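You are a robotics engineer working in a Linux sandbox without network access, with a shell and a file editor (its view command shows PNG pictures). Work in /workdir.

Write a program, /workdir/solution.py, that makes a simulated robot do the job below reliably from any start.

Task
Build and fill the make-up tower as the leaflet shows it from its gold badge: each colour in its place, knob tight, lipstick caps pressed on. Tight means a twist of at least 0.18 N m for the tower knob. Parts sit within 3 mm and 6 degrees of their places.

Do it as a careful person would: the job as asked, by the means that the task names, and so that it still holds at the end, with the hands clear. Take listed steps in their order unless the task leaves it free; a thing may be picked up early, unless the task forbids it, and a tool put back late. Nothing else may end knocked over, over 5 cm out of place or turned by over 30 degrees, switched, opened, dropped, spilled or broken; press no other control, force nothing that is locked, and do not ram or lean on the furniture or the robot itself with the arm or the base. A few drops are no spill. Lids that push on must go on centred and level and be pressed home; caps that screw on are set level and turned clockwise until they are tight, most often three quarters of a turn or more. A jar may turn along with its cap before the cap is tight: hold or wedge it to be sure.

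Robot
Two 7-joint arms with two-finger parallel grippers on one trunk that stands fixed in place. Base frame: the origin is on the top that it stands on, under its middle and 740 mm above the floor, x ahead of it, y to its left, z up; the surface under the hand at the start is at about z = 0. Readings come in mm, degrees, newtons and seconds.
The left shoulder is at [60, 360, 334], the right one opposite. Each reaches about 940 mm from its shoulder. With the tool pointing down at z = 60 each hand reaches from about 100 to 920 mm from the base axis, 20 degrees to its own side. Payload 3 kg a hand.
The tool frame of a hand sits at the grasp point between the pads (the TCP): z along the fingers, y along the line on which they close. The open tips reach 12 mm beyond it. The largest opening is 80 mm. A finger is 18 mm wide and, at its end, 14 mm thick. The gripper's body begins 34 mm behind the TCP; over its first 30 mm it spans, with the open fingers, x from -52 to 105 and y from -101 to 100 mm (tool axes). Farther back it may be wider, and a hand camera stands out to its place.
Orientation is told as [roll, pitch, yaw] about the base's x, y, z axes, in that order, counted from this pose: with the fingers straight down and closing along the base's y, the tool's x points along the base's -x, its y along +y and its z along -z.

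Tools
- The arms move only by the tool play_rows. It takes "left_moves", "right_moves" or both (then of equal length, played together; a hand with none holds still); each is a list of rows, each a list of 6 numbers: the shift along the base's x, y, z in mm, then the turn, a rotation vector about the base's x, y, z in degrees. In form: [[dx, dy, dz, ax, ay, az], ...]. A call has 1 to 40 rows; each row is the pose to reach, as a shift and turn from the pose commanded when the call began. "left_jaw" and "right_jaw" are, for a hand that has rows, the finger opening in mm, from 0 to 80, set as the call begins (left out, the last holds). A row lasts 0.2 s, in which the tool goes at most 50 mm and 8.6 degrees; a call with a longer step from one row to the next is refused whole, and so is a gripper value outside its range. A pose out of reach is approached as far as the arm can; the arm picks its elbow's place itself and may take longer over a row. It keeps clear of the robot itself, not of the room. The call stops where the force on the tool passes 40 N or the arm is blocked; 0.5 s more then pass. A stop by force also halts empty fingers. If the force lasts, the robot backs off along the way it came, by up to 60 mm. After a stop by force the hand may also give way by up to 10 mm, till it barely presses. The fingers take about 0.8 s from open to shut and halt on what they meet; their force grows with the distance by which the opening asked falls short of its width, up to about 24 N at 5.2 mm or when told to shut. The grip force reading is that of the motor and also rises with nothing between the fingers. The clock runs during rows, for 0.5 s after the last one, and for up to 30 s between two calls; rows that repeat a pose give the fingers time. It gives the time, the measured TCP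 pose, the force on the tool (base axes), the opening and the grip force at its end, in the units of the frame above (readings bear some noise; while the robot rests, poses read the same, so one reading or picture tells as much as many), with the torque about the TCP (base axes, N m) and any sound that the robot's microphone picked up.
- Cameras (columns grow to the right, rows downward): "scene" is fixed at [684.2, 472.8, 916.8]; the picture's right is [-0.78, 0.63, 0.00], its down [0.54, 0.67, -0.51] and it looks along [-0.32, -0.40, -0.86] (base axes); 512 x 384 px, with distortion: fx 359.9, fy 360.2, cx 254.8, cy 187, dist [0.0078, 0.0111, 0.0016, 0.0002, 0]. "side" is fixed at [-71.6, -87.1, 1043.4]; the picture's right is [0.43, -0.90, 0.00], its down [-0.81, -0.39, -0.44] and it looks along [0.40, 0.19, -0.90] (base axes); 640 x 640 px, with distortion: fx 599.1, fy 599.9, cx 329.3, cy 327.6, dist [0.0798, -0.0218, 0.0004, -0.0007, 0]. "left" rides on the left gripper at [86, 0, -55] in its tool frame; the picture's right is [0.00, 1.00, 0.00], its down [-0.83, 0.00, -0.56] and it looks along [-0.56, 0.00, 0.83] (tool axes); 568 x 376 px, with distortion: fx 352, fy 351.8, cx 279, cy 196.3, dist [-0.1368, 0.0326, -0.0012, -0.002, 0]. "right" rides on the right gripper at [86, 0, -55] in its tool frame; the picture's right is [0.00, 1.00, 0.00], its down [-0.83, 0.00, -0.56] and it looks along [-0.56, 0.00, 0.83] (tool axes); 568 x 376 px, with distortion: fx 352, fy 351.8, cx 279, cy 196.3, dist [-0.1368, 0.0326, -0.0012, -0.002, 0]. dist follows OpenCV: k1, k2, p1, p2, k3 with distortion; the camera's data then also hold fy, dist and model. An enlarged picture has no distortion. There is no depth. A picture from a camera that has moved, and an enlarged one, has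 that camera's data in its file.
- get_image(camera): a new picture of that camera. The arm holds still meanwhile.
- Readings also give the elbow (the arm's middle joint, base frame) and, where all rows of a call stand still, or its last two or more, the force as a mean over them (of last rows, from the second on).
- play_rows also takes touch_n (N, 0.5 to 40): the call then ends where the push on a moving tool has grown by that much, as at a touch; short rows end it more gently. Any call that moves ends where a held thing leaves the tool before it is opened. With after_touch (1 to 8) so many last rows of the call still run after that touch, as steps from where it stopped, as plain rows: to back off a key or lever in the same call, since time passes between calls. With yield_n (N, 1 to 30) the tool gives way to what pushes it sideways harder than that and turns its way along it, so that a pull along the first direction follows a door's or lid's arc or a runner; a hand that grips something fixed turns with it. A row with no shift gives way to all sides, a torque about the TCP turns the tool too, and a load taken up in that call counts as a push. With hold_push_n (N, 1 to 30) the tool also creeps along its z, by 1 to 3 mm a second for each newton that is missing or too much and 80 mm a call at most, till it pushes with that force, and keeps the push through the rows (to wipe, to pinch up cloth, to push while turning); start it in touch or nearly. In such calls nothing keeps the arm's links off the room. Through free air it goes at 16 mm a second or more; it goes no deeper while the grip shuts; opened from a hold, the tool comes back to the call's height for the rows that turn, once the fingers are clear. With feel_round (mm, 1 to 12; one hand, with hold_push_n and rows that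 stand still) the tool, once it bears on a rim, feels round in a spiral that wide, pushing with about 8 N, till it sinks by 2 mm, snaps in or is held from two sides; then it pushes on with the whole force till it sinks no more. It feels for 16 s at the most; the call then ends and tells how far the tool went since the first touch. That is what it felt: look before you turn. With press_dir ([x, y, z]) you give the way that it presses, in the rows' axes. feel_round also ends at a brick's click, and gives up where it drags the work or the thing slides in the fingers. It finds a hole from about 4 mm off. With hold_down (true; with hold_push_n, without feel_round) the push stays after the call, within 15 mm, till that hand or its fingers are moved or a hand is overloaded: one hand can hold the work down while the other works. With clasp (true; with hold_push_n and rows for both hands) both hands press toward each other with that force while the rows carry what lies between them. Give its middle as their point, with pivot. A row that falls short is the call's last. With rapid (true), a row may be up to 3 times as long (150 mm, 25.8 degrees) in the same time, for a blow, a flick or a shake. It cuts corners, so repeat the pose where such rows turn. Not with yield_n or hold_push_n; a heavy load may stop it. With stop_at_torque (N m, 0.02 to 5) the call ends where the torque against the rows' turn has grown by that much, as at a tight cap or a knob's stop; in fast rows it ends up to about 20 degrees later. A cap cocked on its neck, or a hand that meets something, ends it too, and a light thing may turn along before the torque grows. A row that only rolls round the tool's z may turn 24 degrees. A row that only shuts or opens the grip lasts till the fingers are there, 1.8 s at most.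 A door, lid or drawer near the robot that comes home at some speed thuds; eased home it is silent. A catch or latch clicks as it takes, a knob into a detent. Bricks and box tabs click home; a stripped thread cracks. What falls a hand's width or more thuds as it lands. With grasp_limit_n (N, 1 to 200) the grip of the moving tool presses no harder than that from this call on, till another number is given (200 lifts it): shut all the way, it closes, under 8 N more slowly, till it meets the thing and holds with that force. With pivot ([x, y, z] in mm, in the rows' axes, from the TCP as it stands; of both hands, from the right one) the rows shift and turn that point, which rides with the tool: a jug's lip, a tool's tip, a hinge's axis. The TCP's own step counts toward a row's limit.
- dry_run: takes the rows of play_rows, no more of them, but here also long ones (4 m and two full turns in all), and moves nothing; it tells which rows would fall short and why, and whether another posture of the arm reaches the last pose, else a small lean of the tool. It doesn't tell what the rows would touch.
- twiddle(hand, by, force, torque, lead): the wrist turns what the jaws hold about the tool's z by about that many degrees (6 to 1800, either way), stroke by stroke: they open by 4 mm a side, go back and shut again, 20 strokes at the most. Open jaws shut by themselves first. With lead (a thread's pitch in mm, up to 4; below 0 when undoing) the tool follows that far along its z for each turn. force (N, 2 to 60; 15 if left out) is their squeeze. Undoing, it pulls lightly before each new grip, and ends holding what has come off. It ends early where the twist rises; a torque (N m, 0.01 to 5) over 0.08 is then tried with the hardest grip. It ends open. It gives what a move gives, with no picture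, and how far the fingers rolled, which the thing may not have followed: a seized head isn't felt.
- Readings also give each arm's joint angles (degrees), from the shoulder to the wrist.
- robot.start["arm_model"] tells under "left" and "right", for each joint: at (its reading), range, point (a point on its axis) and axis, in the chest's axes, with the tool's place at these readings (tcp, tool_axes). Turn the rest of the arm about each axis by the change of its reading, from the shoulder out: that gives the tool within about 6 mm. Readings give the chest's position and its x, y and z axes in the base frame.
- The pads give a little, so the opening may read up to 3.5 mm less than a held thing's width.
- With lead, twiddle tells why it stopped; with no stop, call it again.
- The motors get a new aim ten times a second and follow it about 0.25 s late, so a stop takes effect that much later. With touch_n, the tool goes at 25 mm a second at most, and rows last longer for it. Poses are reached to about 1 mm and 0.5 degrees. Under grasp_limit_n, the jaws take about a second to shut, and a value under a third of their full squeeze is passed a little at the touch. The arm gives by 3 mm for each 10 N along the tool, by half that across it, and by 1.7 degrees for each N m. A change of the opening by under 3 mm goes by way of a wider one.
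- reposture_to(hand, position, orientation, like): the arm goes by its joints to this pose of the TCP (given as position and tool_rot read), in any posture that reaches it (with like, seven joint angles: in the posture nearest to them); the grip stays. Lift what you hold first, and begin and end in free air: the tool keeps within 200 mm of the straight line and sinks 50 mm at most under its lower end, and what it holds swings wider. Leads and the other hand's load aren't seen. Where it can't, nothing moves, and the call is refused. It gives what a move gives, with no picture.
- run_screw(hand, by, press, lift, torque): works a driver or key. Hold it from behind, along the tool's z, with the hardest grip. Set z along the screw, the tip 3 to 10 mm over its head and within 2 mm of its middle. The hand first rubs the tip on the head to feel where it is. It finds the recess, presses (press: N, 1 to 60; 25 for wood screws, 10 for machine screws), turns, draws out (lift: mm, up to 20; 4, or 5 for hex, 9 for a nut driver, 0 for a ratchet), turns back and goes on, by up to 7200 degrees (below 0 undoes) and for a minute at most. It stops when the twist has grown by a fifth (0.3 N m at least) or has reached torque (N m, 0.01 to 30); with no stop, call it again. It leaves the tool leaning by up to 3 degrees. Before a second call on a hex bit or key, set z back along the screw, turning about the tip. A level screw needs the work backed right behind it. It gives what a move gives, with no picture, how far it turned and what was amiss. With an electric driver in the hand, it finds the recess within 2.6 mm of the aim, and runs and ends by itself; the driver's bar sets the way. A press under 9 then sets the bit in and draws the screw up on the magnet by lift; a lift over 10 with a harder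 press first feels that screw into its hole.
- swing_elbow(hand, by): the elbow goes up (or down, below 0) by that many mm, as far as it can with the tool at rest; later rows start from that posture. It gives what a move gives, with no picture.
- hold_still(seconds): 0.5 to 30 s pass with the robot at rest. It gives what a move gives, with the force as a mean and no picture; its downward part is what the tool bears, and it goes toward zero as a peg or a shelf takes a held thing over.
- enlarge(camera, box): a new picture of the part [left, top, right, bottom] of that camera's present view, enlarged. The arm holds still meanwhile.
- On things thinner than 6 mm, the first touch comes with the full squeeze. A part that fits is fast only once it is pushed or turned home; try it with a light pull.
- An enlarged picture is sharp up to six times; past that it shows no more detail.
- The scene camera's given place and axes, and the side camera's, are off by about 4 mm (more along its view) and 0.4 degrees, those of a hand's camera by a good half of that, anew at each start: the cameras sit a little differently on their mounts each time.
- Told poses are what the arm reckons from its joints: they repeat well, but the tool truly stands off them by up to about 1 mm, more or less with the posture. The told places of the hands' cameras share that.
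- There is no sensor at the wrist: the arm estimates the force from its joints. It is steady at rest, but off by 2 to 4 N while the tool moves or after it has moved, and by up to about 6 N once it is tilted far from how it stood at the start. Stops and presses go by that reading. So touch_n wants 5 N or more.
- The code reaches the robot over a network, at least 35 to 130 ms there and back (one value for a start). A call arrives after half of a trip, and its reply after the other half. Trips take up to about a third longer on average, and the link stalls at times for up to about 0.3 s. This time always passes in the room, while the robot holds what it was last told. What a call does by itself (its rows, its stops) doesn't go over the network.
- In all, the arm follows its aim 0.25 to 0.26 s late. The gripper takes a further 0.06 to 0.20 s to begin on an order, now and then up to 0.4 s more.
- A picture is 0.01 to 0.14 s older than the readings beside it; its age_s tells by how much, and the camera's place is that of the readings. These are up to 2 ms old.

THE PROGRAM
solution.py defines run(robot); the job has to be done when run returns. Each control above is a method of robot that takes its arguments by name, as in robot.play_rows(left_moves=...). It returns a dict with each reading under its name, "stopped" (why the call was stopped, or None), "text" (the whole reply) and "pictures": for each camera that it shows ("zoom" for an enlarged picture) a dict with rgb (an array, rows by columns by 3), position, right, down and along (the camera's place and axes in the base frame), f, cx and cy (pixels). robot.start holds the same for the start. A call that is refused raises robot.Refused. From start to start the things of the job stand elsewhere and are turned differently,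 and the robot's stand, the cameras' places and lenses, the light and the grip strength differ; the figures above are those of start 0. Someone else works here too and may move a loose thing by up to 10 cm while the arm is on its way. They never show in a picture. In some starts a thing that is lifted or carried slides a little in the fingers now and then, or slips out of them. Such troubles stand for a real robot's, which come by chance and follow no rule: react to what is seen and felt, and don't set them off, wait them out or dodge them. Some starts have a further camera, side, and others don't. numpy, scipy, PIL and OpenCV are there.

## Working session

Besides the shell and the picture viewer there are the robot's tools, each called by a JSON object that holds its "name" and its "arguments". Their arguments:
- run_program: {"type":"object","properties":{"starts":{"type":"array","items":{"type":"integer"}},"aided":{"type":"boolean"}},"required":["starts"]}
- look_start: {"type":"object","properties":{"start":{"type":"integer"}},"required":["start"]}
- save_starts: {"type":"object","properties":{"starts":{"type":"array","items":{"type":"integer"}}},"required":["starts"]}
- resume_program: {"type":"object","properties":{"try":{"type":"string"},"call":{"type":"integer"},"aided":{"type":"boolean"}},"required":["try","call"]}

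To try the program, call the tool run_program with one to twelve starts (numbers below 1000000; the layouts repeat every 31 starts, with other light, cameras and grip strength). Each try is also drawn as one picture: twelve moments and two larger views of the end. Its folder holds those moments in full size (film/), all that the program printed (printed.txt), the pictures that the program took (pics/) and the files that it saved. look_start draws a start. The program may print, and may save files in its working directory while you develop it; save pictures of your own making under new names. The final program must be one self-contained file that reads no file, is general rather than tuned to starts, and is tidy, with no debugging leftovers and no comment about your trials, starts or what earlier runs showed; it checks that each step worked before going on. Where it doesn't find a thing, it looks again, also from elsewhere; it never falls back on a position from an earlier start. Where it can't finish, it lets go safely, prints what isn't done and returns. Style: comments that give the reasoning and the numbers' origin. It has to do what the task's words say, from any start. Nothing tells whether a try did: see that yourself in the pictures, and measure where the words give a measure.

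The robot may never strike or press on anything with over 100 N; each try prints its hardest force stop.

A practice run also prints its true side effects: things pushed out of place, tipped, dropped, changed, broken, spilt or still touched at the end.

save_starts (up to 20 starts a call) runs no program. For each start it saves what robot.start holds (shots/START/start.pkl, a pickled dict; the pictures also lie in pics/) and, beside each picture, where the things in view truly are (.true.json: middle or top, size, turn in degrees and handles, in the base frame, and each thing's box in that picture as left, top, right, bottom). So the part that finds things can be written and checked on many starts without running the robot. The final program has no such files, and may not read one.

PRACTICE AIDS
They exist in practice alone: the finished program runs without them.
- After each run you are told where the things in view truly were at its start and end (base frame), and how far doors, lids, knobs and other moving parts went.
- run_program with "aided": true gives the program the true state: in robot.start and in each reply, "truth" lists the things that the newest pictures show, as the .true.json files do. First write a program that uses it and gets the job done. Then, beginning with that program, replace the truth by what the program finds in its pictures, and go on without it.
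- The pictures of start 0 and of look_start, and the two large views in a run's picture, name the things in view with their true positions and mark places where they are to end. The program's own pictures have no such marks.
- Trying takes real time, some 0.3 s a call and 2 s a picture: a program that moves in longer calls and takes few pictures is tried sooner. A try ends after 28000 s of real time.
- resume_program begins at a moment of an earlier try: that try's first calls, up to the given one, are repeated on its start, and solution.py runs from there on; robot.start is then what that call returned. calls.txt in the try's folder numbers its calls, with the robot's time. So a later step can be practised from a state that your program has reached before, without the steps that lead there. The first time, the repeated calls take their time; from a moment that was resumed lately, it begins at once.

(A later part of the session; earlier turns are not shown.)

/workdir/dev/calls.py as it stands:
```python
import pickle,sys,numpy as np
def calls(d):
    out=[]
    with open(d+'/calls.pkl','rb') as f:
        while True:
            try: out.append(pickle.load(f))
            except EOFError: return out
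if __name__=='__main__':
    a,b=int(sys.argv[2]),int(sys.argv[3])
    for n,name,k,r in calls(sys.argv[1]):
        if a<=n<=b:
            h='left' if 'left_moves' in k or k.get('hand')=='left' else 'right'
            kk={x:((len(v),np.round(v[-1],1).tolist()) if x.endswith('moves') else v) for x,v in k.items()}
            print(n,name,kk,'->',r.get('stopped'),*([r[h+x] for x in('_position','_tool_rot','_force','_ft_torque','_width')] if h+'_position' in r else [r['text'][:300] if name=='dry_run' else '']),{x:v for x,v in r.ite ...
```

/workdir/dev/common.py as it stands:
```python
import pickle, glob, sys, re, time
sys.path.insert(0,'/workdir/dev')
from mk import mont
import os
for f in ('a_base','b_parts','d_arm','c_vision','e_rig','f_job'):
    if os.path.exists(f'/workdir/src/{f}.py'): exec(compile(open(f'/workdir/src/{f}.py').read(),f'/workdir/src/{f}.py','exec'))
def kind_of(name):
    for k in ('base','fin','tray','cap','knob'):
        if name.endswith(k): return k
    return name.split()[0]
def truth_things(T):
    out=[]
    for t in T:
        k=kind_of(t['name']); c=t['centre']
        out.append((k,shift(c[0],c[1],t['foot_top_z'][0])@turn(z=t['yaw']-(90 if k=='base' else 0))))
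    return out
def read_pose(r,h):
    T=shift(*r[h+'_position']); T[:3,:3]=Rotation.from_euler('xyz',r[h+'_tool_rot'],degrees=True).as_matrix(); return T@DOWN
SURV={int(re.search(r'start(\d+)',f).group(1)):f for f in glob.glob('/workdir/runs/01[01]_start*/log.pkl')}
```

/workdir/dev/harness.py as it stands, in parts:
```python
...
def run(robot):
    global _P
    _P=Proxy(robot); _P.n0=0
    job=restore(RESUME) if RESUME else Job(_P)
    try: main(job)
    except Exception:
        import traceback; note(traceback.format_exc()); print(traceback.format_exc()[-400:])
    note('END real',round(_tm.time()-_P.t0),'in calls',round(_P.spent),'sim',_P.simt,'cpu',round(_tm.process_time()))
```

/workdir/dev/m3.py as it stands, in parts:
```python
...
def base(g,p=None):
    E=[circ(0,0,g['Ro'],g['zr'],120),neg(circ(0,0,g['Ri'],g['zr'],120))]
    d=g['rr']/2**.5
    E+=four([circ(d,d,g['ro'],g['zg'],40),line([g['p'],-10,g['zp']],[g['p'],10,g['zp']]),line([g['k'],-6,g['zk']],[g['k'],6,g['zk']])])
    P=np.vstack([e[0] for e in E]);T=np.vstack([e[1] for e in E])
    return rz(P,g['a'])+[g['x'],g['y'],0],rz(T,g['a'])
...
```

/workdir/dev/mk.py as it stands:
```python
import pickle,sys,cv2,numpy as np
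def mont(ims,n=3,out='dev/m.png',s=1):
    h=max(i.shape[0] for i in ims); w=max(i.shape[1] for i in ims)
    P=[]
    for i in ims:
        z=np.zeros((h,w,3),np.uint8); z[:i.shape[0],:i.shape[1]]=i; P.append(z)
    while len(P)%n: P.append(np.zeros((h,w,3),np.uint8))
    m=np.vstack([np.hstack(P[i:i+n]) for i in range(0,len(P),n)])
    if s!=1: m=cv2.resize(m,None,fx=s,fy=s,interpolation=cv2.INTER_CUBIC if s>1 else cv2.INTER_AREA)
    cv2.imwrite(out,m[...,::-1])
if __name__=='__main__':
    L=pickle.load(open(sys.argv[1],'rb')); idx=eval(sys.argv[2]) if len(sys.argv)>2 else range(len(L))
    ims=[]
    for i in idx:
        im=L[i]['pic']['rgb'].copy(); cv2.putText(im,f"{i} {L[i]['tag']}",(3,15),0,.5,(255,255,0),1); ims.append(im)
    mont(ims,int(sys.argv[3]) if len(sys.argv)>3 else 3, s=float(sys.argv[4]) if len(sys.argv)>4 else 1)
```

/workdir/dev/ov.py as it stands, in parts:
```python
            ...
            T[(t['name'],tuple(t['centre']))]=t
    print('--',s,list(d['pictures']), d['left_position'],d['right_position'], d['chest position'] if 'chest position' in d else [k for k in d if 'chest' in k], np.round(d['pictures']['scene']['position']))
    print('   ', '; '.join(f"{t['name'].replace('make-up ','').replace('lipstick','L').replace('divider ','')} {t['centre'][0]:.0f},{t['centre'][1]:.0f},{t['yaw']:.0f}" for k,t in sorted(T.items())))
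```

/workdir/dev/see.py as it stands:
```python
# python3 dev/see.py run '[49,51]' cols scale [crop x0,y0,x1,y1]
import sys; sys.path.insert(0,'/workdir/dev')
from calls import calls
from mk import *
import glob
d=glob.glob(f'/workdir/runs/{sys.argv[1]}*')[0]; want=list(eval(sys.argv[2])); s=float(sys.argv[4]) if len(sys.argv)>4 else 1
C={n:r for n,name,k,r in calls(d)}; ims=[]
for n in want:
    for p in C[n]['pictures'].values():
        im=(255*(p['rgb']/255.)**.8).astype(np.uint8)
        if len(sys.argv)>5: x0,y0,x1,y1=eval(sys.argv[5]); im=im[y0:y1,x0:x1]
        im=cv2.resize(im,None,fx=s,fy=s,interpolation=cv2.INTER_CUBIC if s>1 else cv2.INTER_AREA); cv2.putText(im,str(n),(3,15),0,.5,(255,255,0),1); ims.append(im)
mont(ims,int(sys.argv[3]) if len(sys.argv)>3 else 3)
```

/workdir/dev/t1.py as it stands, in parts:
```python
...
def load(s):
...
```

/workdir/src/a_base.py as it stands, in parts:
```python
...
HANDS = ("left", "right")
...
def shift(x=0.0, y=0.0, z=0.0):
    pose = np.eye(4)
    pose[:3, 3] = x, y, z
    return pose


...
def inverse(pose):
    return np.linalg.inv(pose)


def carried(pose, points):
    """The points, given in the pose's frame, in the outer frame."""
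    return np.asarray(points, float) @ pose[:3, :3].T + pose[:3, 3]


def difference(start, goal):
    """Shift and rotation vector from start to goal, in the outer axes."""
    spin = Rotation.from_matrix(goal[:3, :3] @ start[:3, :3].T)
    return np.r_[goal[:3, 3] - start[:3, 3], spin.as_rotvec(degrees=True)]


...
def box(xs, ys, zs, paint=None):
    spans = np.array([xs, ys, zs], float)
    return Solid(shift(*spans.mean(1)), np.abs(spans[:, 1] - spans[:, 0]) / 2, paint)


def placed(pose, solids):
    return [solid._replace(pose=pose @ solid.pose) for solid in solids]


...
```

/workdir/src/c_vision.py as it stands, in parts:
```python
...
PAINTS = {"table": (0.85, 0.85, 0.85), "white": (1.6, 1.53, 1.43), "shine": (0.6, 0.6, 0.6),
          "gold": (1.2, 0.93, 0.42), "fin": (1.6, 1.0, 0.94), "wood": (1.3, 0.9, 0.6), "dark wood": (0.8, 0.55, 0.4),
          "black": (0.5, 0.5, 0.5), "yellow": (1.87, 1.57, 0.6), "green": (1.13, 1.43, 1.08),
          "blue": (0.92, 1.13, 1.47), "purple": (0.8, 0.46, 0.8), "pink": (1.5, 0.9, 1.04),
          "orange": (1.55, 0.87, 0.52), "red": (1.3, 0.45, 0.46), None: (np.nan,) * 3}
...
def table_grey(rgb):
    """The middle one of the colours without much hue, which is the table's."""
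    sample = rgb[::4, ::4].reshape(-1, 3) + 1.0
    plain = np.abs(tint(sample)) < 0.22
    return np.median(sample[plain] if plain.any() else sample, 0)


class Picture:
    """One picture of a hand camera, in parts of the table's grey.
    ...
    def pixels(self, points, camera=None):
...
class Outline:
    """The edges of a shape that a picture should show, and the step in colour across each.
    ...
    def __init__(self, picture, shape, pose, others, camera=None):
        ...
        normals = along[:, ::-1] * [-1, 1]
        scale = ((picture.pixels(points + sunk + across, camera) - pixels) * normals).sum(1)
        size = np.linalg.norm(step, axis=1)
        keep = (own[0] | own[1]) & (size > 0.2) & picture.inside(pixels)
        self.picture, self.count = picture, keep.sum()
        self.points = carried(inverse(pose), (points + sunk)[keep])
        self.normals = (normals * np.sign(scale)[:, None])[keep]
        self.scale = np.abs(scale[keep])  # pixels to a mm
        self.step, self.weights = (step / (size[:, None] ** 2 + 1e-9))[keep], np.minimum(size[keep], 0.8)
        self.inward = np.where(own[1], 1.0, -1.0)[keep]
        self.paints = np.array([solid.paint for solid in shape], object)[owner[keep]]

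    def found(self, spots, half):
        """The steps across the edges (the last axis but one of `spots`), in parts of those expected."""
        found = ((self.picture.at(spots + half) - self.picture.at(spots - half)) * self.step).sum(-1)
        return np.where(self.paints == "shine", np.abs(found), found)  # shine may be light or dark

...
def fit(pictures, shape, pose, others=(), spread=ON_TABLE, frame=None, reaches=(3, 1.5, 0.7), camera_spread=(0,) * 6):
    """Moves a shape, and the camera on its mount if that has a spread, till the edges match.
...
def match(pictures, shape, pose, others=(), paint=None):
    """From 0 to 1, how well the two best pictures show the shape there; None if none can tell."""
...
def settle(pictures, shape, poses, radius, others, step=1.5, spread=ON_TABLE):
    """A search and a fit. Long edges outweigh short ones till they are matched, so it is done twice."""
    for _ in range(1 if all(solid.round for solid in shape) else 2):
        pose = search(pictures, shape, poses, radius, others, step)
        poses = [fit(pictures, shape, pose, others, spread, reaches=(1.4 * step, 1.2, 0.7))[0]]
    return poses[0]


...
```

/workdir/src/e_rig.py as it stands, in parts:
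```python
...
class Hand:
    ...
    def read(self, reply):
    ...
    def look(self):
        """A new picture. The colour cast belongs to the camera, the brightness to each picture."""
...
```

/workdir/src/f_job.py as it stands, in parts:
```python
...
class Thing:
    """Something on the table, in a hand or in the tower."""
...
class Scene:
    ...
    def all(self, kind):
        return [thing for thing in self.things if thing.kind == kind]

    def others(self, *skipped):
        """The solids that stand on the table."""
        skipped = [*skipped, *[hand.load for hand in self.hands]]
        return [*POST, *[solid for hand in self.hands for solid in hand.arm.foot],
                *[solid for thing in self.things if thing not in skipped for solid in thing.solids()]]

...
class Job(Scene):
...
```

```bash
cd /workdir; sed -i 's/print(traceback.format_exc()\[-400:\])/print(traceback.format_exc().splitlines()[-1][:100])/' dev/harness.py; short(){ grep -vE "^ |^$|^<|Traceback" $1/notes.txt | sed -E 's/stopped in row [0-9]+ \((left|right) hand\): the force on the tool changed by as much as was asked[^[]*/TOUCH /; s/0\.00/0/g' | cut -c1-140; }; short runs/014_start2 | sed -n '20,$p' | grep -vE "at grasp|stage (56|18|7) None"
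```

```text
48 plan fin right <256.8 201.5 4.0|95.9> 0 3.8 0.83 11 [0 0 1.00]
52 confirm fin [-1.94 -2.30 0 0 0 0.20] 0.67
54 confirm fin [-0.33 -1.24 1.78 0 0 -0.13] 0.63
57 width 2.40 [0.63 -0.29 -0.08 0.10 0.01 0.10] [-0.20 -0.40 2.50]
61 in hand [-2.18 0.53 -0.33 -0.18 -0.45 0.21] -0.04
61 confirm base [-2.53 1.25 0 0 0 -0.09] 0.41
63 in hand [-0.15 0.37 -0.16 -0.10 0.81 0.17] 0.32
63 confirm base [0 -0.14 0.02 0 0 0.04] 0.39
66 stage 16 None [0.97 0.01 16.7 -0.30 -0.20 -0.22] [3.4 0.40 0.50] 2.40
67 stage -2 TOUCH [-0.03 0.31 11.7 -0.40 -0.20 -0.12] [0.60 -0.10 2.00] 2.40
71 confirm base [-1.78 -0.12 0 0 0 0.16] 0.36
71 confirm fin [3.1 -0.66 0 0 0 1.76] 0.23
71 plan fin right <223.0 198.0 4.0|95.9> 0 5.1 1.01 11 [0 0 1.00]
74 confirm fin [-3.4 0.35 0 0 0 0.03] 0.68
76 confirm fin [-0.27 -0.77 1.34 0 0 -0.05] 0.64
79 width 2.40 [0.04 0.21 -0.04 0 0 -0.21] [0.10 0.30 0.40]
83 in hand [0.03 0.73 -0.01 -0.25 0 0.23] 0.61
83 confirm base [-0.55 -1.05 0 0 0 0.24] 0.37
85 in hand [-0.05 1.03 0.01 -0.20 0 0.38] 0.77
85 confirm base [-0.11 0.31 -0.30 0 0 -0.13] 0.32
88 stage 16 None [0.26 0.25 15.8 -0.10 0.20 -0.09] [1.40 1.30 1.00] 2.40
89 stage -2 TOUCH [-0.14 -0.45 2.02 -0.10 0.20 0.01] [2.60 -0.50 2.50] 2.40
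93 confirm base [-0.36 0.38 0 0 0 0.09] 0.37
93 confirm fin [-0.26 0.26 0 0 0 0.09] 0.48
93 plan fin right <189.2 194.5 4.0|95.9> 15.0 4.4 2.20 11 [0.03 -0.26 0.97]
96 confirm fin [-4.1 -0.15 0 0 0 -0.24] 0.75
98 confirm fin [0.01 -0.03 0.06 0 0 0.01] 0.78
101 width 2.40 [-0.16 -0.31 0.66 -0.19 -0.12 -0.13] [-1.20 1.00 2.50]
105 in hand [1.82 0.50 -0.02 -0.18 0.79 0.07] 0.66
105 confirm base [0.51 -0.62 0 0 0 -0.26] 0.65
107 in hand [-0.65 0.71 -0.08 -0.17 -0.13 0.14] 0.68
107 confirm base [0.32 -0.06 0.27 0 0 -0.09] 0.60
110 stage 16 None [0.68 0.15 16.3 -0.10 0.10 -0.02] [-1.40 0.10 0.70] 2.40
111 stage -2 TOUCH [0.48 -0.05 -0.03 -0.10 0.10 0.08] [-0.80 1.00 3.0] 2.40
115 confirm base [-0.16 -0.05 0 0 0 0.11] 0.62
115 confirm fin [-0.55 -0.29 0 0 0 -0.04] 0.73
115 plan fin right <155.4 191.0 4.0|95.9> 15.0 2.46 2.25 17 [0 0 1.00]
118 confirm fin [-4.9 -0.53 0 0 0 -0.40] 0.29
120 confirm fin [-0.25 -0.66 0.94 0 0 0.05] 0.73
123 width 2.40 [0.16 0.42 0.18 0.21 -0.08 -0.11] [-0.70 1.70 1.40]
127 in hand [-0.33 1.21 -0.03 -0.45 -0.09 0.16] 0.66
127 confirm base [-0.60 -0.31 0 0 0 -0.04] 0.58
129 in hand [-0.67 0.73 -0.08 -0.15 -0.11 0.07] 0.73
129 confirm base [0.20 0.67 -0.56 0 0 0.04] 0.59
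132 stage 16 None [-0.35 -0.44 16.3 0.50 -0.29 -0.06] [0.50 1.30 0.30] 2.40
133 stage -2 TOUCH [0.25 0.16 1.51 -0.10 0 0.02] [-0.80 0.20 1.40] 2.40
137 confirm base [0.05 0.63 0 0 0 -0.01] 0.56
137 confirm fin [-0.37 0.89 0 0 0 -0.29] 0.43
137 plan black right <329.8 195.5 0.0|0.3> 22.0 0.88 3.1 53.2 [0 0 1.00]
140 confirm black [-1.94 0.15 0 0 0 0.06] 0.81
142 confirm black [0.55 0.14 -1.57 0 0 0.05] 0.82
145 width 38.1 [0.06 -0.43 -0.78 0.28 0.10 0.12] [-0.40 1.40 1.50]
149 in hand [-0.12 0.41 -0.06 -0.09 -0.09 -0.03] 0.28
149 confirm base [-0.69 -0.43 0 0 0 0.27] 0.38
151 in hand [-1.34 0.13 -0.46 0.02 -2.05 0.01] 0.59
151 confirm base [0.08 -0.13 0.35 0 0 0.02] 0.39
153 stage -2 None [1.52 -0.01 -0.25 -0.24 -0.67 0.08] [-0.10 -0.50 5.6] 38.1
157 confirm base [0.59 0.80 0 0 0 0.07] 0.37
157 confirm black [1.27 -0.88 0 0 0 0.03] 0.44
157 plan yellow left <36.6 206.7 0.0|1.0> 30.0 3.4 None 53.2 [0 0 1.00]
159 trouble out of reach
159 plan yellow left <36.6 206.7 0.0|1.0> 30.0 3.5 None 53.2 [0 0 1.00]
160 trouble out of reach
160 plan yellow left <36.6 206.7 0.0|1.0> 45.0 3.4 None 53.2 [0.62 -0.34 0.71]
161 trouble out of reach
161 plan yellow right <36.6 206.7 0.0|1.0> 60.0 2.46 None 53.2 [0.76 -0.42 0.50]
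162 trouble out of reach
162 plan yellow left <36.6 206.7 0.0|1.0> 45.0 3.6 None 53.2 [0.51 -0.49 0.71]
165 confirm yellow [0.96 -0.94 0 0 0 0.04] 0.95
167 confirm yellow [-0.26 0.51 0.04 0 0 -0.03] 0.98
170 width 37.8 [-0.10 0.08 -0.11 0.14 0.14 0.35] [2.00 -1.40 -0.90]
171 aside
178 plan yellow right <490.0 280.0 0.0|30.0> 30.0 0.92 5.0 53.2 [0 0 1.00]
182 confirm yellow [-1.97 -0.49 0 0 0 -0.03] 0.91
184 confirm yellow [-0.10 0.22 0.59 0 0 -0.02] 0.90
187 width 37.8 [-0.24 -0.75 0.18 -0.07 0.04 -0.19] [-0.60 0.60 1.50]
189 trouble out of reach
189 aside
196 plan yellow left <490.0 280.0 0.0|-30.0> 22.0 0.88 5.6 53.2 [0 0 1.00]
200 confirm yellow [2.24 0.11 0 0 0 -0.01] 0.92
202 confirm yellow [-0.10 -0.23 0.09 0 0 -0.01] 0.90
205 width 37.8 [0.05 0.32 0.77 0.37 0.10 0.37] [1.20 -0.80 -0.70]
209 in hand [1.06 1.11 0.25 -0.30 -1.59 -0.11] 0.11
209 confirm base [2.53 -0.59 0 0 0 -0.31] 0.28
211 in hand [0.45 1.59 0.20 -0.40 -2.78 -0.14] 0.45
211 confirm base [0.13 -0.20 0.57 0 0 0.02] 0.28
213 stage -2 TOUCH [0.37 0.40 4.6 0 -0 -0.06] [0.50 -0.10 1.40] 37.8
217 confirm base [0.17 0.17 0 0 0 0.47] 0.29
217 confirm yellow [-1.56 -0.65 0 0 0 0.02] 0.56
217 plan green right <239.3 351.6 0.0|1.3> 30.0 2.07 4.7 53.2 [0 0 1.00]
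221 confirm green [-1.62 -0.38 0 0 0 -0.02] 0.82
223 confirm green [-0.36 0.13 -0.07 0 0 -0.03] 0.79
226 width 37.8 [0.13 0.21 0.33 0 0 -0.12] [-0.30 -0.30 3.5]
231 in hand [-2.53 0.48 -1.20 -0.31 -3.0 -0.18] 0.48
231 confirm base [-3.5 -0.60 0 0 0 -0.64] 0.26
233 in hand [-0.55 0.50 -0.22 0.09 -1.86 0.08] 0.11
233 confirm base [0.28 0.01 -0.43 0 0 0.48] 0.28
235 stage -2 TOUCH [0.34 -0.05 6.2 0.02 0.26 -0.23] [1.50 -0.20 2.60] 37.4
239 confirm base [0.19 0.29 0 0 0 -0.13] 0.30
239 confirm green [-0.26 -0.71 0 0 0 0.04] 0.03
239 plan blue right <327.9 300.0 0.0|2.5> 22.0 0.90 3.1 53.2 [0 0 1.00]
243 confirm blue [-2.17 0.06 0 0 0 0.02] 0.72
245 confirm blue [0.16 -0.09 -0.22 0 0 0.02] 0.69
248 width 37.8 [-0.12 -0.30 0.18 0 0 0.12] [-0.50 0 2.10]
252 in hand [-2.40 0.34 -0.79 -0.27 -2.70 -0.11] 0.51
252 confirm base [0.63 0.38 0 0 0 0.34] 0.35
254 in hand [-2.48 -0.05 -0.75 -0.26 -2.85 -0.12] 0.58
254 confirm base [-0.24 -0.06 0.09 0 0 -0.28] 0.29
255 stage 7 TOUCH [0.08 -0.17 11.4 0.46 -0.45 0.14] [-0.50 1.70 2.00] 37.8
259 confirm base [0.25 0.35 0 0 0 -0.68] 0.28
259 confirm blue [-1.85 -0.02 0 0 0 -0] 0.08
259 plan tray right <443.7 57.8 0.0|2.1> 0 1.52 0.83 41.8 [0 0 1.00]
262 confirm tray [-2.10 0.46 0 0 0 -0.19] 0.53
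264 confirm tray [0.03 -0.50 1.01 0 0 -0.03] 0.53
267 width 27.6 [0.13 0.12 -0.01 -0 0.10 -0.13] [0.60 -0.30 0]
271 in hand [0.65 0.40 0.52 0.02 -0.31 0.02] 0.49
271 confirm base [-0.43 1.14 0 0 0 1.63] 0.20
271 trouble moved
271 END real 671 in calls 608 sim 431.4 cpu 56
```

```bash
cd /workdir; short(){ grep -vE "^ |^$|^<|Traceback" $1/notes.txt | sed -E 's/stopped in row [0-9]+ \((left|right) hand\): the force on the tool changed by as much as was asked[^[]*/TOUCH /; s/0\.00/0/g' | cut -c1-140; }; short runs/014_start4 | sed -n '20,$p' | grep -vE "at grasp|stage (56|18|7) None"; short runs/014_start1 | tail -7
```

```text
53 plan fin right <342.2 180.9 4.0|70.8> 0 3.5 1.00 11 [0 0 1.00]
57 confirm fin [-1.06 -0.92 0 0 0 -0.13] 0.58
59 confirm fin [-0.09 -0.83 -0.59 0 0 0.18] 0.57
62 width 2.40 [-0.17 0.29 0.29 -0.29 -0.22 -0] [-1.50 0.40 1.20]
66 in hand [-0.50 0.27 0 0.05 -0.16 0.17] 0.58
66 confirm base [-0.36 1.89 0 0 0 0.15] 0.36
68 in hand [-0.52 0.16 -0 0.06 -0.27 0.08] 0.45
68 confirm base [0 0.06 -0.06 0 0 -0.12] 0.35
71 stage 16 None [0.38 -0.67 16.2 -0.41 -0.06 -0.48] [-1.30 -0.70 0.10] 2.40
72 stage -2 TOUCH [0.58 0.53 9.5 -0.21 -0.08 0.02] [-0.80 -0.40 0] 2.40
76 confirm base [0.01 -0.06 0 0 0 -0.06] 0.35
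76 confirm fin [-1.31 -13.6 0 0 0 0.10] 0.32
76 plan fin right <310.1 192.0 4.0|70.8> 0 3.5 1.09 11 [0 0 1.00]
79 confirm fin [0.45 2.19 0 0 0 -0.03] 0.60
81 confirm fin [-0.73 -0.61 1.61 0 0 -0.04] 0.56
84 width 2.40 [-0.03 -0.19 -0.01 0.19 -0.07 0.02] [-0.40 -1.20 -0.40]
88 in hand [-0.97 0.36 -0.11 -0.06 -0.58 0.25] 0.50
88 confirm base [0.59 0.29 0 0 0 -0.04] 0.51
90 in hand [-0.54 0.06 -0.05 -0.14 -0.47 0.63] 0.71
90 confirm base [-0.24 0 0.30 0 0 -0] 0.54
93 stage 16 None [0.58 -0.04 16.2 0 0 0.29] [-1.30 -0.60 1.00] 2.40
94 stage -2 TOUCH [-0.32 -0.14 1.08 0 0 -0.11] [0.10 0 1.70] 2.40
98 confirm base [-0.20 0.45 0 0 0 0.02] 0.49
98 confirm fin [0.21 -0.68 0 0 0 2.55] 0.33
98 plan fin right <278.0 203.2 4.0|70.8> 0 3.6 1.25 11 [0 0 1.00]
101 confirm fin [2.85 10.6 0 0 0 -0.10] 0.46
103 confirm fin [-3.1 -8.4 0.65 0 0 -0.03] 0.66
106 width 2.40 [-0.22 -0.39 0.35 -0.13 -0.06 0.08] [-0.80 -0.20 0.50]
110 in hand [0.63 0.44 0.01 -0.04 0.33 0.09] 0.54
110 confirm base [-0.32 -0.96 0 0 0 0.01] 0.63
112 in hand [0.55 -0.24 0.01 -0.03 0.30 0.61] 0.83
112 confirm base [0.35 0.24 -0.19 0 0 0.03] 0.65
115 stage 16 None [0.01 0.54 16.6 -0.23 -0.28 -0.02] [-1.80 -3.5 0.50] 2.40
116 stage -2 TOUCH [0.21 0.64 0.30 0.04 0.40 -0.02] [-0.70 -1.30 1.90] 2.40
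120 confirm base [0.03 0.39 0 0 0 -0.02] 0.62
120 confirm fin [-0.56 0.02 0 0 0 -0.23] 0.06
120 plan fin right <245.9 214.3 4.0|70.8> 15.0 2.89 0.87 17 [-0.08 -0.24 0.97]
124 confirm fin [0.05 1.85 0 0 0 -0.26] 0.84
126 confirm fin [-0.05 0.02 -0.27 0 0 0.04] 0.44
129 width 2.40 [-0.37 0.36 0.19 -0.32 0.01 -0.16] [-0.30 -1.80 -0.40]
131 trouble out of reach
131 aside
132 trouble out of reach
132 aside
139 plan fin left <390.0 -240.0 0.0|180.0> 0 0.83 0.84 17 [0 0 1.00]
144 confirm fin [-16.3 6.5 0 0 0 -0.32] 0.05
144 trouble moved
144 END real 362 in calls 315 sim 233.9 cpu 36
166 confirm base [0.02 -0.17 0 0 0 0.15] 0.34
166 confirm black [-0.02 -0.27 0 0 0 0.02] 0.23
166 plan yellow right <307.9 311.9 0.0|0.4> 22.0 0.93 3.1 53.2 [0 0 1.00]
170 confirm yellow [1.18 -0.24 0 0 0 -0.03] 0.92
172 confirm yellow [-0.09 0.10 0.36 0 0 -0.01] 0
172 trouble moved
172 END real 435 in calls 388 sim 273.9 cpu 39
```

```bash
cd /workdir; export OMP_NUM_THREADS=1; cat > dev/rep.py <<'E'
from common import *
from calls import calls
class Run:
    """Pictures of a logged run, as the program saw them."""
    def __init__(s,pat):
        s.d=glob.glob(f'/workdir/runs/{pat}')[0]; s.C={n:(name,k,r) for n,name,k,r in calls(s.d)}
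        s.states={int(os.path.basename(f)[6:10]):pickle.load(open(f,'rb')) for f in glob.glob(s.d+'/state_*.pkl')}
    def state(s,n):
        ks=[k for k in s.states if k<=n]; return s.states[max(ks) if ks else min(s.states)]
    def job(s,n):
        d=s.state(n)
        class Rb: start=d['start']
        job=Job(Rb)
        for t in d['things']:
            x=Thing(t['kind'],t['pose']); vars(x).update(t); job.things.append(x)
        job.base=job.all('base')[0]
        for h,v in zip(job.hands,d['hands']): vars(h).update({k:v[k] for k in('mount','greys')})
        return job
    def pic(s,n,job=None):
        job=job or s.job(n); name,k,r=s.C[n]; h=job.hands[HANDS.index(k['camera'])]
        m=max(i for i in s.C if i<n and 'left_position' in s.C[i][2]); h.read(s.C[m][2])
        class Rb: get_image=staticmethod(lambda **k: r)
        h.robot=Rb; p=h.look(); p.rgb=r['pictures'][h.name]['rgb']; p.tool=h.pose; p.hand=h.name; p.n=n; p.width=h.width
        p.truth=truth_things(r['truth']) if r.get('truth') else None; p.raw=r.get('truth')
        return p
def draw(p,items,others=(),s=2,crop=None):
    im=cv2.resize((255*(p.rgb/255.)**.75).astype(np.uint8),None,fx=s,fy=s,interpolation=cv2.INTER_CUBIC)
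    for shape,pose in items:
        o=Outline(p,shape,pose,list(others)); px=p.pixels(carried(pose,o.points))
        if not o.count: continue
        f=o.found(px[None],o.normals*np.maximum(.6*o.scale,1.3)[:,None])[0]
        for (u,v),x in zip((px+.5)*s-.5,f): cv2.circle(im,(int(round(u)),int(round(v))),0 if s<3 else 1,(0,255,0) if x>.2 else (255,255,0) if x>-.1 else (255,0,0),-1)
    if crop: im=im[int(crop[1]*s):int(crop[3]*s),int(crop[0]*s):int(crop[2]*s)].copy()
    cv2.putText(im,str(p.n),(3,15),0,.5,(255,255,0),1); return im
def near(p,kind,pose): return min((q for k,q in p.truth if k==kind),key=lambda q:np.linalg.norm(q[:3,3]-pose[:3,3]))
E
python3 dev/see.py 014_start2 '[52,54,63,71,151,233,239,254]' 4 1.15 '(110,0,450,376)'
```

```text
(no output)
```

View /workdir/dev/m.png

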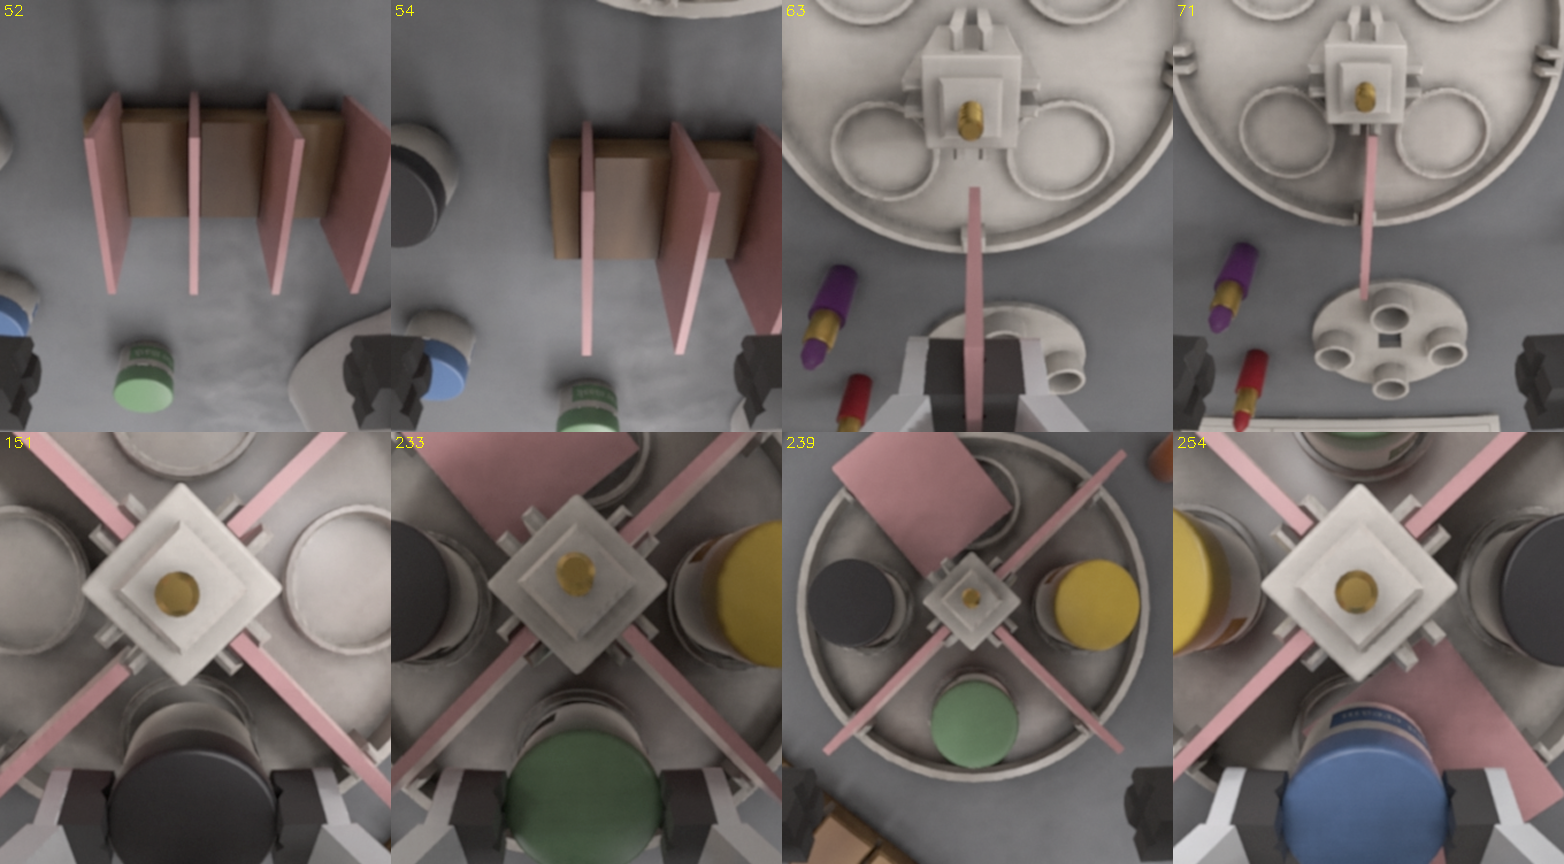

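```bash
cd /workdir; export OMP_NUM_THREADS=1; cat > dev/t5.py <<'E'
from rep import *
R=Run('014_start2'); job=R.job(52); ims=[]
print([np.round(difference(np.eye(4),h.mount),2) for h in job.hands], job.base.pose[:3,3])
fin=max(job.all('fin'),key=lambda t:t.pose[0,3])
for n in (52,54):
    p=R.pic(n); T=near(p,'fin',fin.pose); oth=job.others(fin)
    q=fit([p],fin.shape,T,oth,(10,10,0,0,0,5),reaches=(2,1.2,.7))[0]; q2=settle([p],fin.shape,[fin.pose],12,oth)
    print(n,np.round(difference(T,q),2)[:3],match([p],fin.shape,q,oth),np.round(difference(T,q2),2)[:3],match([p],fin.shape,q2,oth))
    c=p.pixels(carried(T,[0,0,28])); crop=(c[0]-35,60,c[0]+35,320)
    ims+=[draw(p,[(fin.shape,x)],oth,3.5,crop) for x in (T,q,q2)]
mont(ims,6)
E
python3 dev/t5.py
```

```text
[array([ 0.55,  1.36, -1.46, -0.07,  0.  , -0.02]), array([ 0.79,  1.16,  2.45, -0.15,  0.1 ,  0.17])] [245.20654327  38.90526584   0.        ]
52 [-0.29 -0.5   0.  ] 0.614643421612451 [-0.11 -2.75  0.  ] 0.6712798679670898
54 [-0.82 -0.14  0.  ] 0.6949605312582153 [  0.77 -15.24   0.  ] 0.5485862495319112
```

View /workdir/dev/m.png

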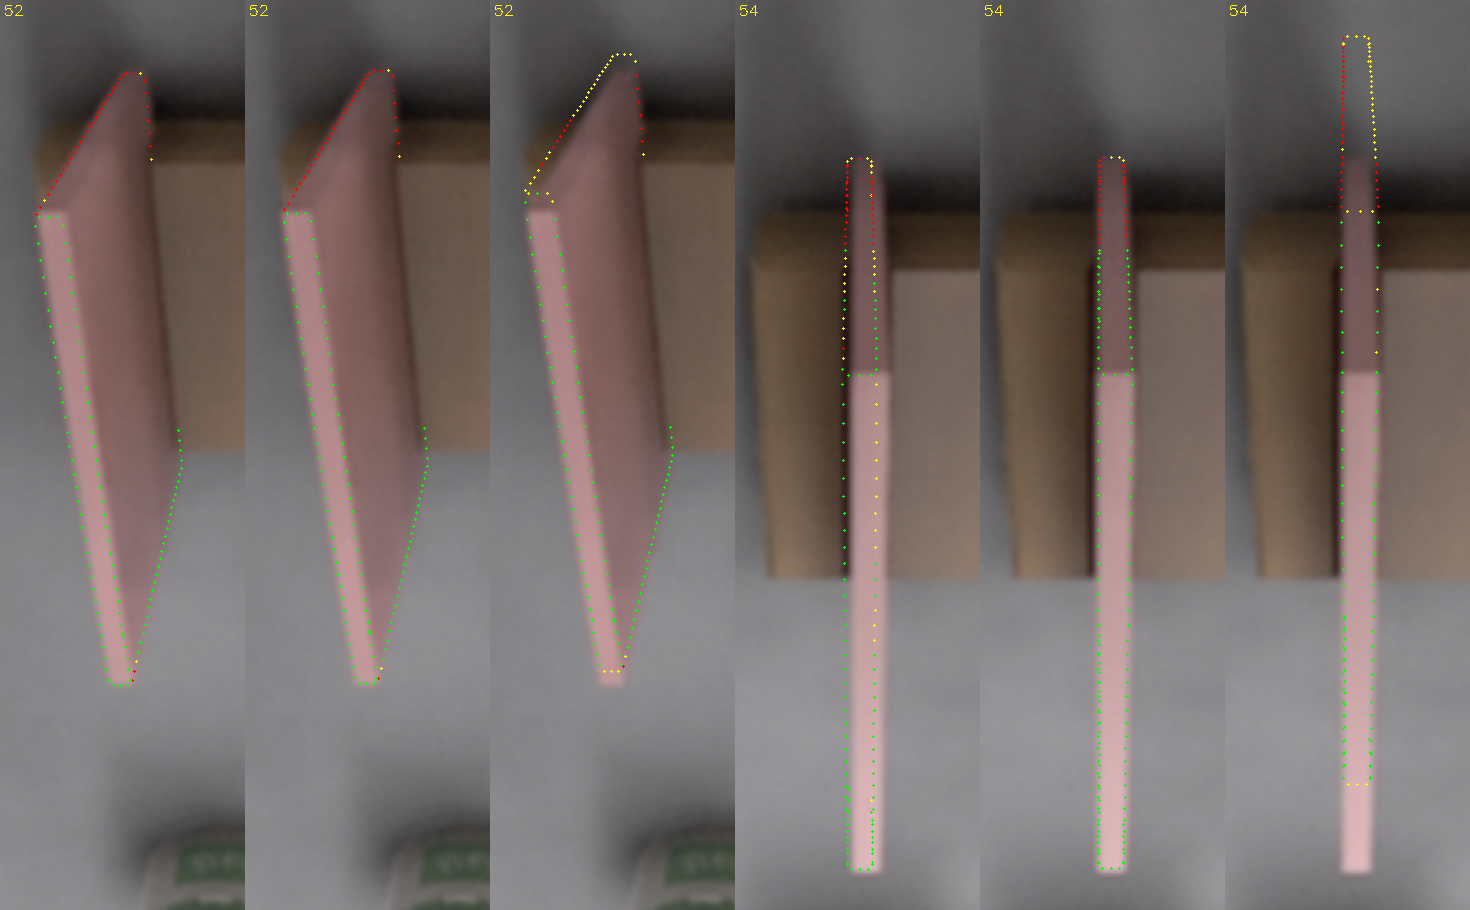

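```bash
cd /workdir; export OMP_NUM_THREADS=1; python3 - <<'E'
def sub(f,a,b,n=1):
    s=open(f).read(); assert s.count(a)>=1,(f,a); open(f,'w').write(s.replace(a,b))
V='src/c_vision.py'
sub(V,'''        self.step, self.weights = (step / (size[:, None] ** 2 + 1e-9))[keep], np.minimum(size[keep], 0.8)
''','''        # Shadows change the brightness but not the hue, so a step in hue is trusted where there is one.
        hue = step - step.mean(1, keepdims=True)
        sought = hue + (step - hue) * np.clip(1.5 - np.linalg.norm(hue, axis=1, keepdims=True) / 0.14, 0.05, 1)
        self.step = sought[keep] / (sought * step)[keep].sum(1, keepdims=True)
        self.weights = np.minimum(size[keep], 0.8)
''')
E
python3 dev/t5.py; cat > dev/t6.py <<'E'
from rep import *
ims=[]
for pat,ns in (('014_start2',(52,63)),('014_start1',(49,58)),('014_start4',(57,66))):
    R=Run(pat)
    for n in ns:
        while R.C[n][0]!='get_image': n+=1
        p=R.pic(n); c=p.pixels(carried(p.tool,[0,p.width/2+10,0])); print(n,p.width,c)
        ims.append(draw(p,[],s=4,crop=(c[0]-65,266,c[0]+65,376)))
mont(ims,3)
E
python3 dev/t6.py
```

```text
[array([ 0.55,  1.36, -1.46, -0.07,  0.  , -0.02]), array([ 0.79,  1.16,  2.45, -0.15,  0.1 ,  0.17])] [245.20654327  38.90526584   0.        ]
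52 [-0.26 -0.62  0.  ] 0.7777666351956923 [-0.26 -0.62  0.  ] 0.7779572230876886
54 [-0.82 -0.12  0.  ] 0.8639361571119518 [-0.76 -0.09  0.  ] 0.8737281788796487
52 80.1 [456.28616911 336.41198234]
63 2.4 [317.22500288 341.13890717]
53 79.9 [452.16240701 339.74748822]
59 79.9 [454.8964068  339.76412446]
57 79.9 [467.04975815 338.94576274]
66 2.4 [326.037478   345.05009776]
```

View /workdir/dev/m.png

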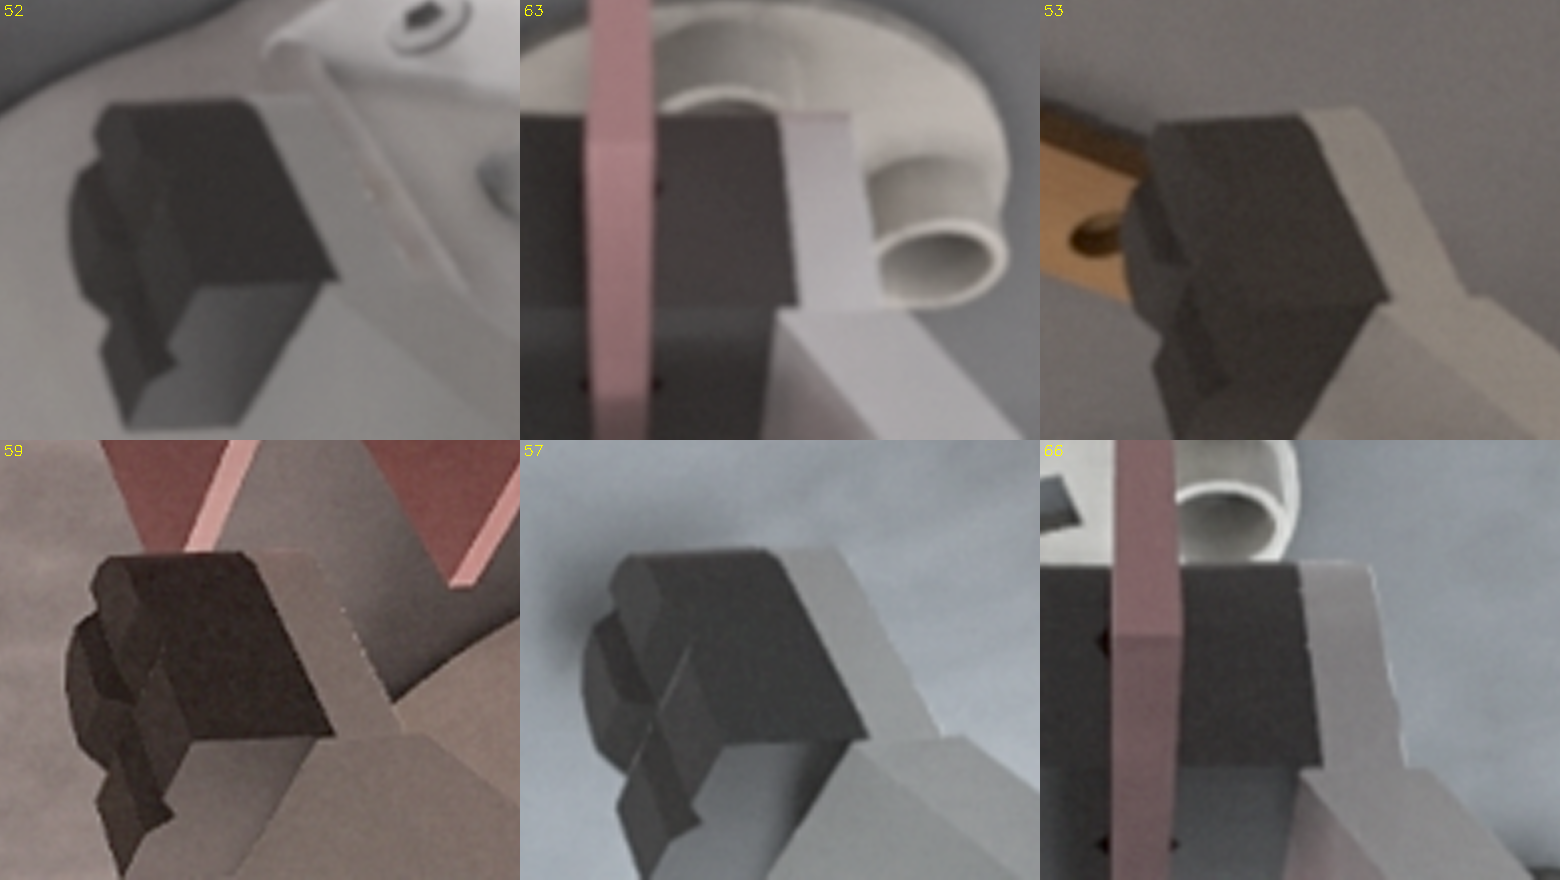

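```bash
cd /workdir; export OMP_NUM_THREADS=1; cat > dev/t7.py <<'E'
from rep import *
from t1 import tool_of
PAINTS['rubber']=(.25,.25,.25)
def model(w,X=9,B=10.5,Z=12):
    h=w/2
    blocks=[box((0,X),(s*(h+3.5),s*(h+B)),(-3,Z),'rubber') for s in(-1,1)]
    rest=[b for s in(-1,1) for b in (box((0,X),(s*(h+B),s*(h+14)),(-3,Z),'white'),box((-9,X+.1),(s*h,s*(h+3.5)),(-3,Z+.1)),box((-9,X+.1),(s*h,s*(h+14)),(-9,-3)))]
    return blocks,rest
def cal(p,tool,w,**k):
    b,r=model(w,**k); p.riders=[]; p.camera=p.told
    m=fit([p],b,tool,placed(tool,r),(0,)*6,reaches=(7,4,2,1,.7),camera_spread=(2,2,2,.22,.22,.22))[1]
    p.camera=p.told@m
    return m,match([p],b,tool,placed(tool,r))
def at_pad(m):
    M=shift(86,0,-55); M[:3,:3]=np.column_stack([[0,1,0],[-.8273,0,-.5618],[-.5618,0,.8273]])
    x=carried(inverse(M),[0,0,20]); return carried(m,x)-x
if __name__=='__main__':
    kw=eval(sys.argv[1]) if len(sys.argv)>1 else {}
    A=[]
    for s in range(31):
        st=pickle.load(open(f'shots/{s}/start.pkl','rb'))
        for h in HANDS:
            d=st['pictures'][h]; p=Picture(d,table_grey(d['rgb']),np.eye(4),[]); m,sc=cal(p,read_pose(st,h),80,**kw); A.append([*at_pad(m),sc])
    A=np.array(A); print('mean',A.mean(0).round(2),'sd',A.std(0).round(2),'min',A.min(0).round(2),'max',A.max(0).round(2))
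    for pat in ('014_start1','014_start2','014_start4'):
        R=Run(pat); job=R.job(50)
        for hi,h in enumerate(HANDS):
            ns=[n for n,(name,k,r) in R.C.items() if name=='get_image' and k['camera']==h]
            P=[R.pic(n,job) for n in ns]; out=[]
            for sel in ([p for p in P if p.width>79][:8],[p for p in P if p.width<3][:4]):
                if sel: M=np.array([at_pad(cal(p,p.tool,max(p.width,3),**kw)[0]) for p in sel]); out+=[np.median(M,0).round(2),M.std(0).round(2)]
            print(pat,h,'base',at_pad(job.hands[hi].mount).round(2),'fingers',*out)
E
python3 dev/t7.py; grep calibrated runs/014*/notes.txt | cut -c1-150
```

```text
mean [-0.05 -2.43  0.1   0.93] sd [1.65 1.47 2.81 0.01] min [-4.78 -5.74 -5.76  0.87] max [3.08 1.05 5.8  0.94]
014_start1 left base [0.76 0.69 2.85] fingers [ 1.21 -2.78  3.27] [0.67 0.2  0.3 ] [ 1.74 -3.83 -5.81] [0.15 0.22 0.21]
014_start1 right base [0.68 0.18 0.71] fingers [ 0.7  -1.78  1.08] [0.13 0.15 0.25] [ 0.61 -4.24 -7.43] [0.06 1.29 1.07]
014_start2 left base [ 0.56  1.49 -1.49] fingers [ 0.58 -2.37 -0.96] [0.51 0.96 0.57]
014_start2 right base [0.9  1.45 2.37] fingers [ 0.57 -0.81  2.35] [0.16 0.22 0.26] [ 0.37 -3.32 -6.24] [0.2  0.11 0.17]
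014_start4 left base [-0.32 -3.38 -2.12] fingers [ 1.37 -4.99 -1.75] [0.5  1.95 2.32]
014_start4 right base [-1.29  1.26  4.49] fingers [-1.79 -0.8   4.99] [0.17 0.28 0.55] [-1.88 -3.6  -4.26] [0.06 1.01 1.1 ]
runs/014_start1/notes.txt:37 calibrated right 5 <350.3 -0.4 0.0|-0.3> [0.73 -0.16 0.80 -0.17 -0.02 0.02] [0.57 0.69 0.66 0.73 0.64]
runs/014_start1/notes.txt:53 calibrated left 4 <350.9 -0.8 0.0|-1.2> [0.65 0.64 2.87 -0.03 0.04 -0.04] [0.59 0.45 0.56 0.54]
runs/014_start2/notes.txt:38 calibrated right 5 <242.9 39.6 0.0|89.6> [0.79 1.16 2.45 -0.15 0.10 0.17] [0.48 0.66 0.64 0.69 0.61]
runs/014_start2/notes.txt:48 calibrated left 2 <245.2 38.9 0.0|89.8> [0.55 1.36 -1.46 -0.07 0.00 -0.02] [0.55 0.64]
runs/014_start4/notes.txt:37 calibrated right 5 <470.6 35.2 0.0|84.7> [-1.14 1.13 4.5 -0.07 -0.06 0.06] [0.49 0.63 0.64 0.70 0.62]
runs/014_start4/notes.txt:53 calibrated left 4 <470.7 33.0 0.0|84.8> [-0.14 -3.0 -2.21 0.20 -0.10 -0.03] [0.63 0.51 0.59 0.60]
```

```bash
cd /workdir; export OMP_NUM_THREADS=1; sed -i 's/max(p.width,3)/p.width/' dev/t7.py; python3 dev/t7.py 'dict(X=9,B=12,Z=15)' | cut -c1-170;  python3 dev/t7.py 'dict(X=8.5,B=11.7,Z=14.5)' | cut -c1-170
```

```text
mean [ 0.   -4.63 -0.43  0.87] sd [1.65 1.68 2.9  0.13] min [-4.88 -8.3  -6.36  0.18] max [3.18 2.42 5.52 0.92]
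014_start1 left base [0.76 0.69 2.85] fingers [ 1.24 -5.29  2.92] [0.68 0.2  0.3 ] [  1.81  -8.19 -12.2 ] [0.16 0.27 0.23]
014_start1 right base [0.68 0.18 0.71] fingers [ 0.72 -4.31  0.66] [0.13 0.15 0.24] [-0.87 -3.73  0.7 ] [1.8  1.31 1.81]
014_start2 left base [ 0.56  1.49 -1.49] fingers [ 0.59 -4.85 -1.47] [0.51 0.94 0.57]
014_start2 right base [0.9  1.45 2.37] fingers [ 0.57 -3.3   1.97] [0.16 0.22 0.26] [  0.22  -7.43 -12.44] [0.84 1.61 5.93]
014_start4 left base [-0.32 -3.38 -2.12] fingers [ 1.36 -7.44 -2.26] [0.97 2.25 2.74]
014_start4 right base [-1.29  1.26  4.49] fingers [-1.84 -3.32  4.69] [0.16 0.33 0.6 ] [-0.96 -5.34 -5.04] [1.24 2.9  7.85]
mean [-0.09 -3.98  0.08  0.9 ] sd [1.65 1.52 2.86 0.08] min [-4.86 -7.45 -5.87  0.27] max [ 3.14 -0.53  5.92  0.92]
014_start1 left base [0.76 0.69 2.85] fingers [ 1.24 -4.43  3.35] [0.67 0.2  0.31] [  1.8   -6.87 -10.28] [0.16 0.26 0.23]
014_start1 right base [0.68 0.18 0.71] fingers [ 0.71 -3.44  1.11] [0.13 0.15 0.24] [  0.67  -7.18 -11.74] [0.3  3.03 5.14]
014_start2 left base [ 0.56  1.49 -1.49] fingers [ 0.6  -4.   -1.02] [0.51 0.95 0.58]
014_start2 right base [0.9  1.45 2.37] fingers [ 0.56 -2.44  2.42] [0.16 0.22 0.26] [  0.41  -6.27 -10.78] [0.19 0.11 0.16]
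014_start4 left base [-0.32 -3.38 -2.12] fingers [ 1.36 -6.61 -1.78] [0.98 1.92 2.06]
014_start4 right base [-1.29  1.26  4.49] fingers [-1.84 -2.46  5.13] [0.16 0.32 0.59] [-1.95 -5.3  -8.66] [0.65 1.34 4.57]
```

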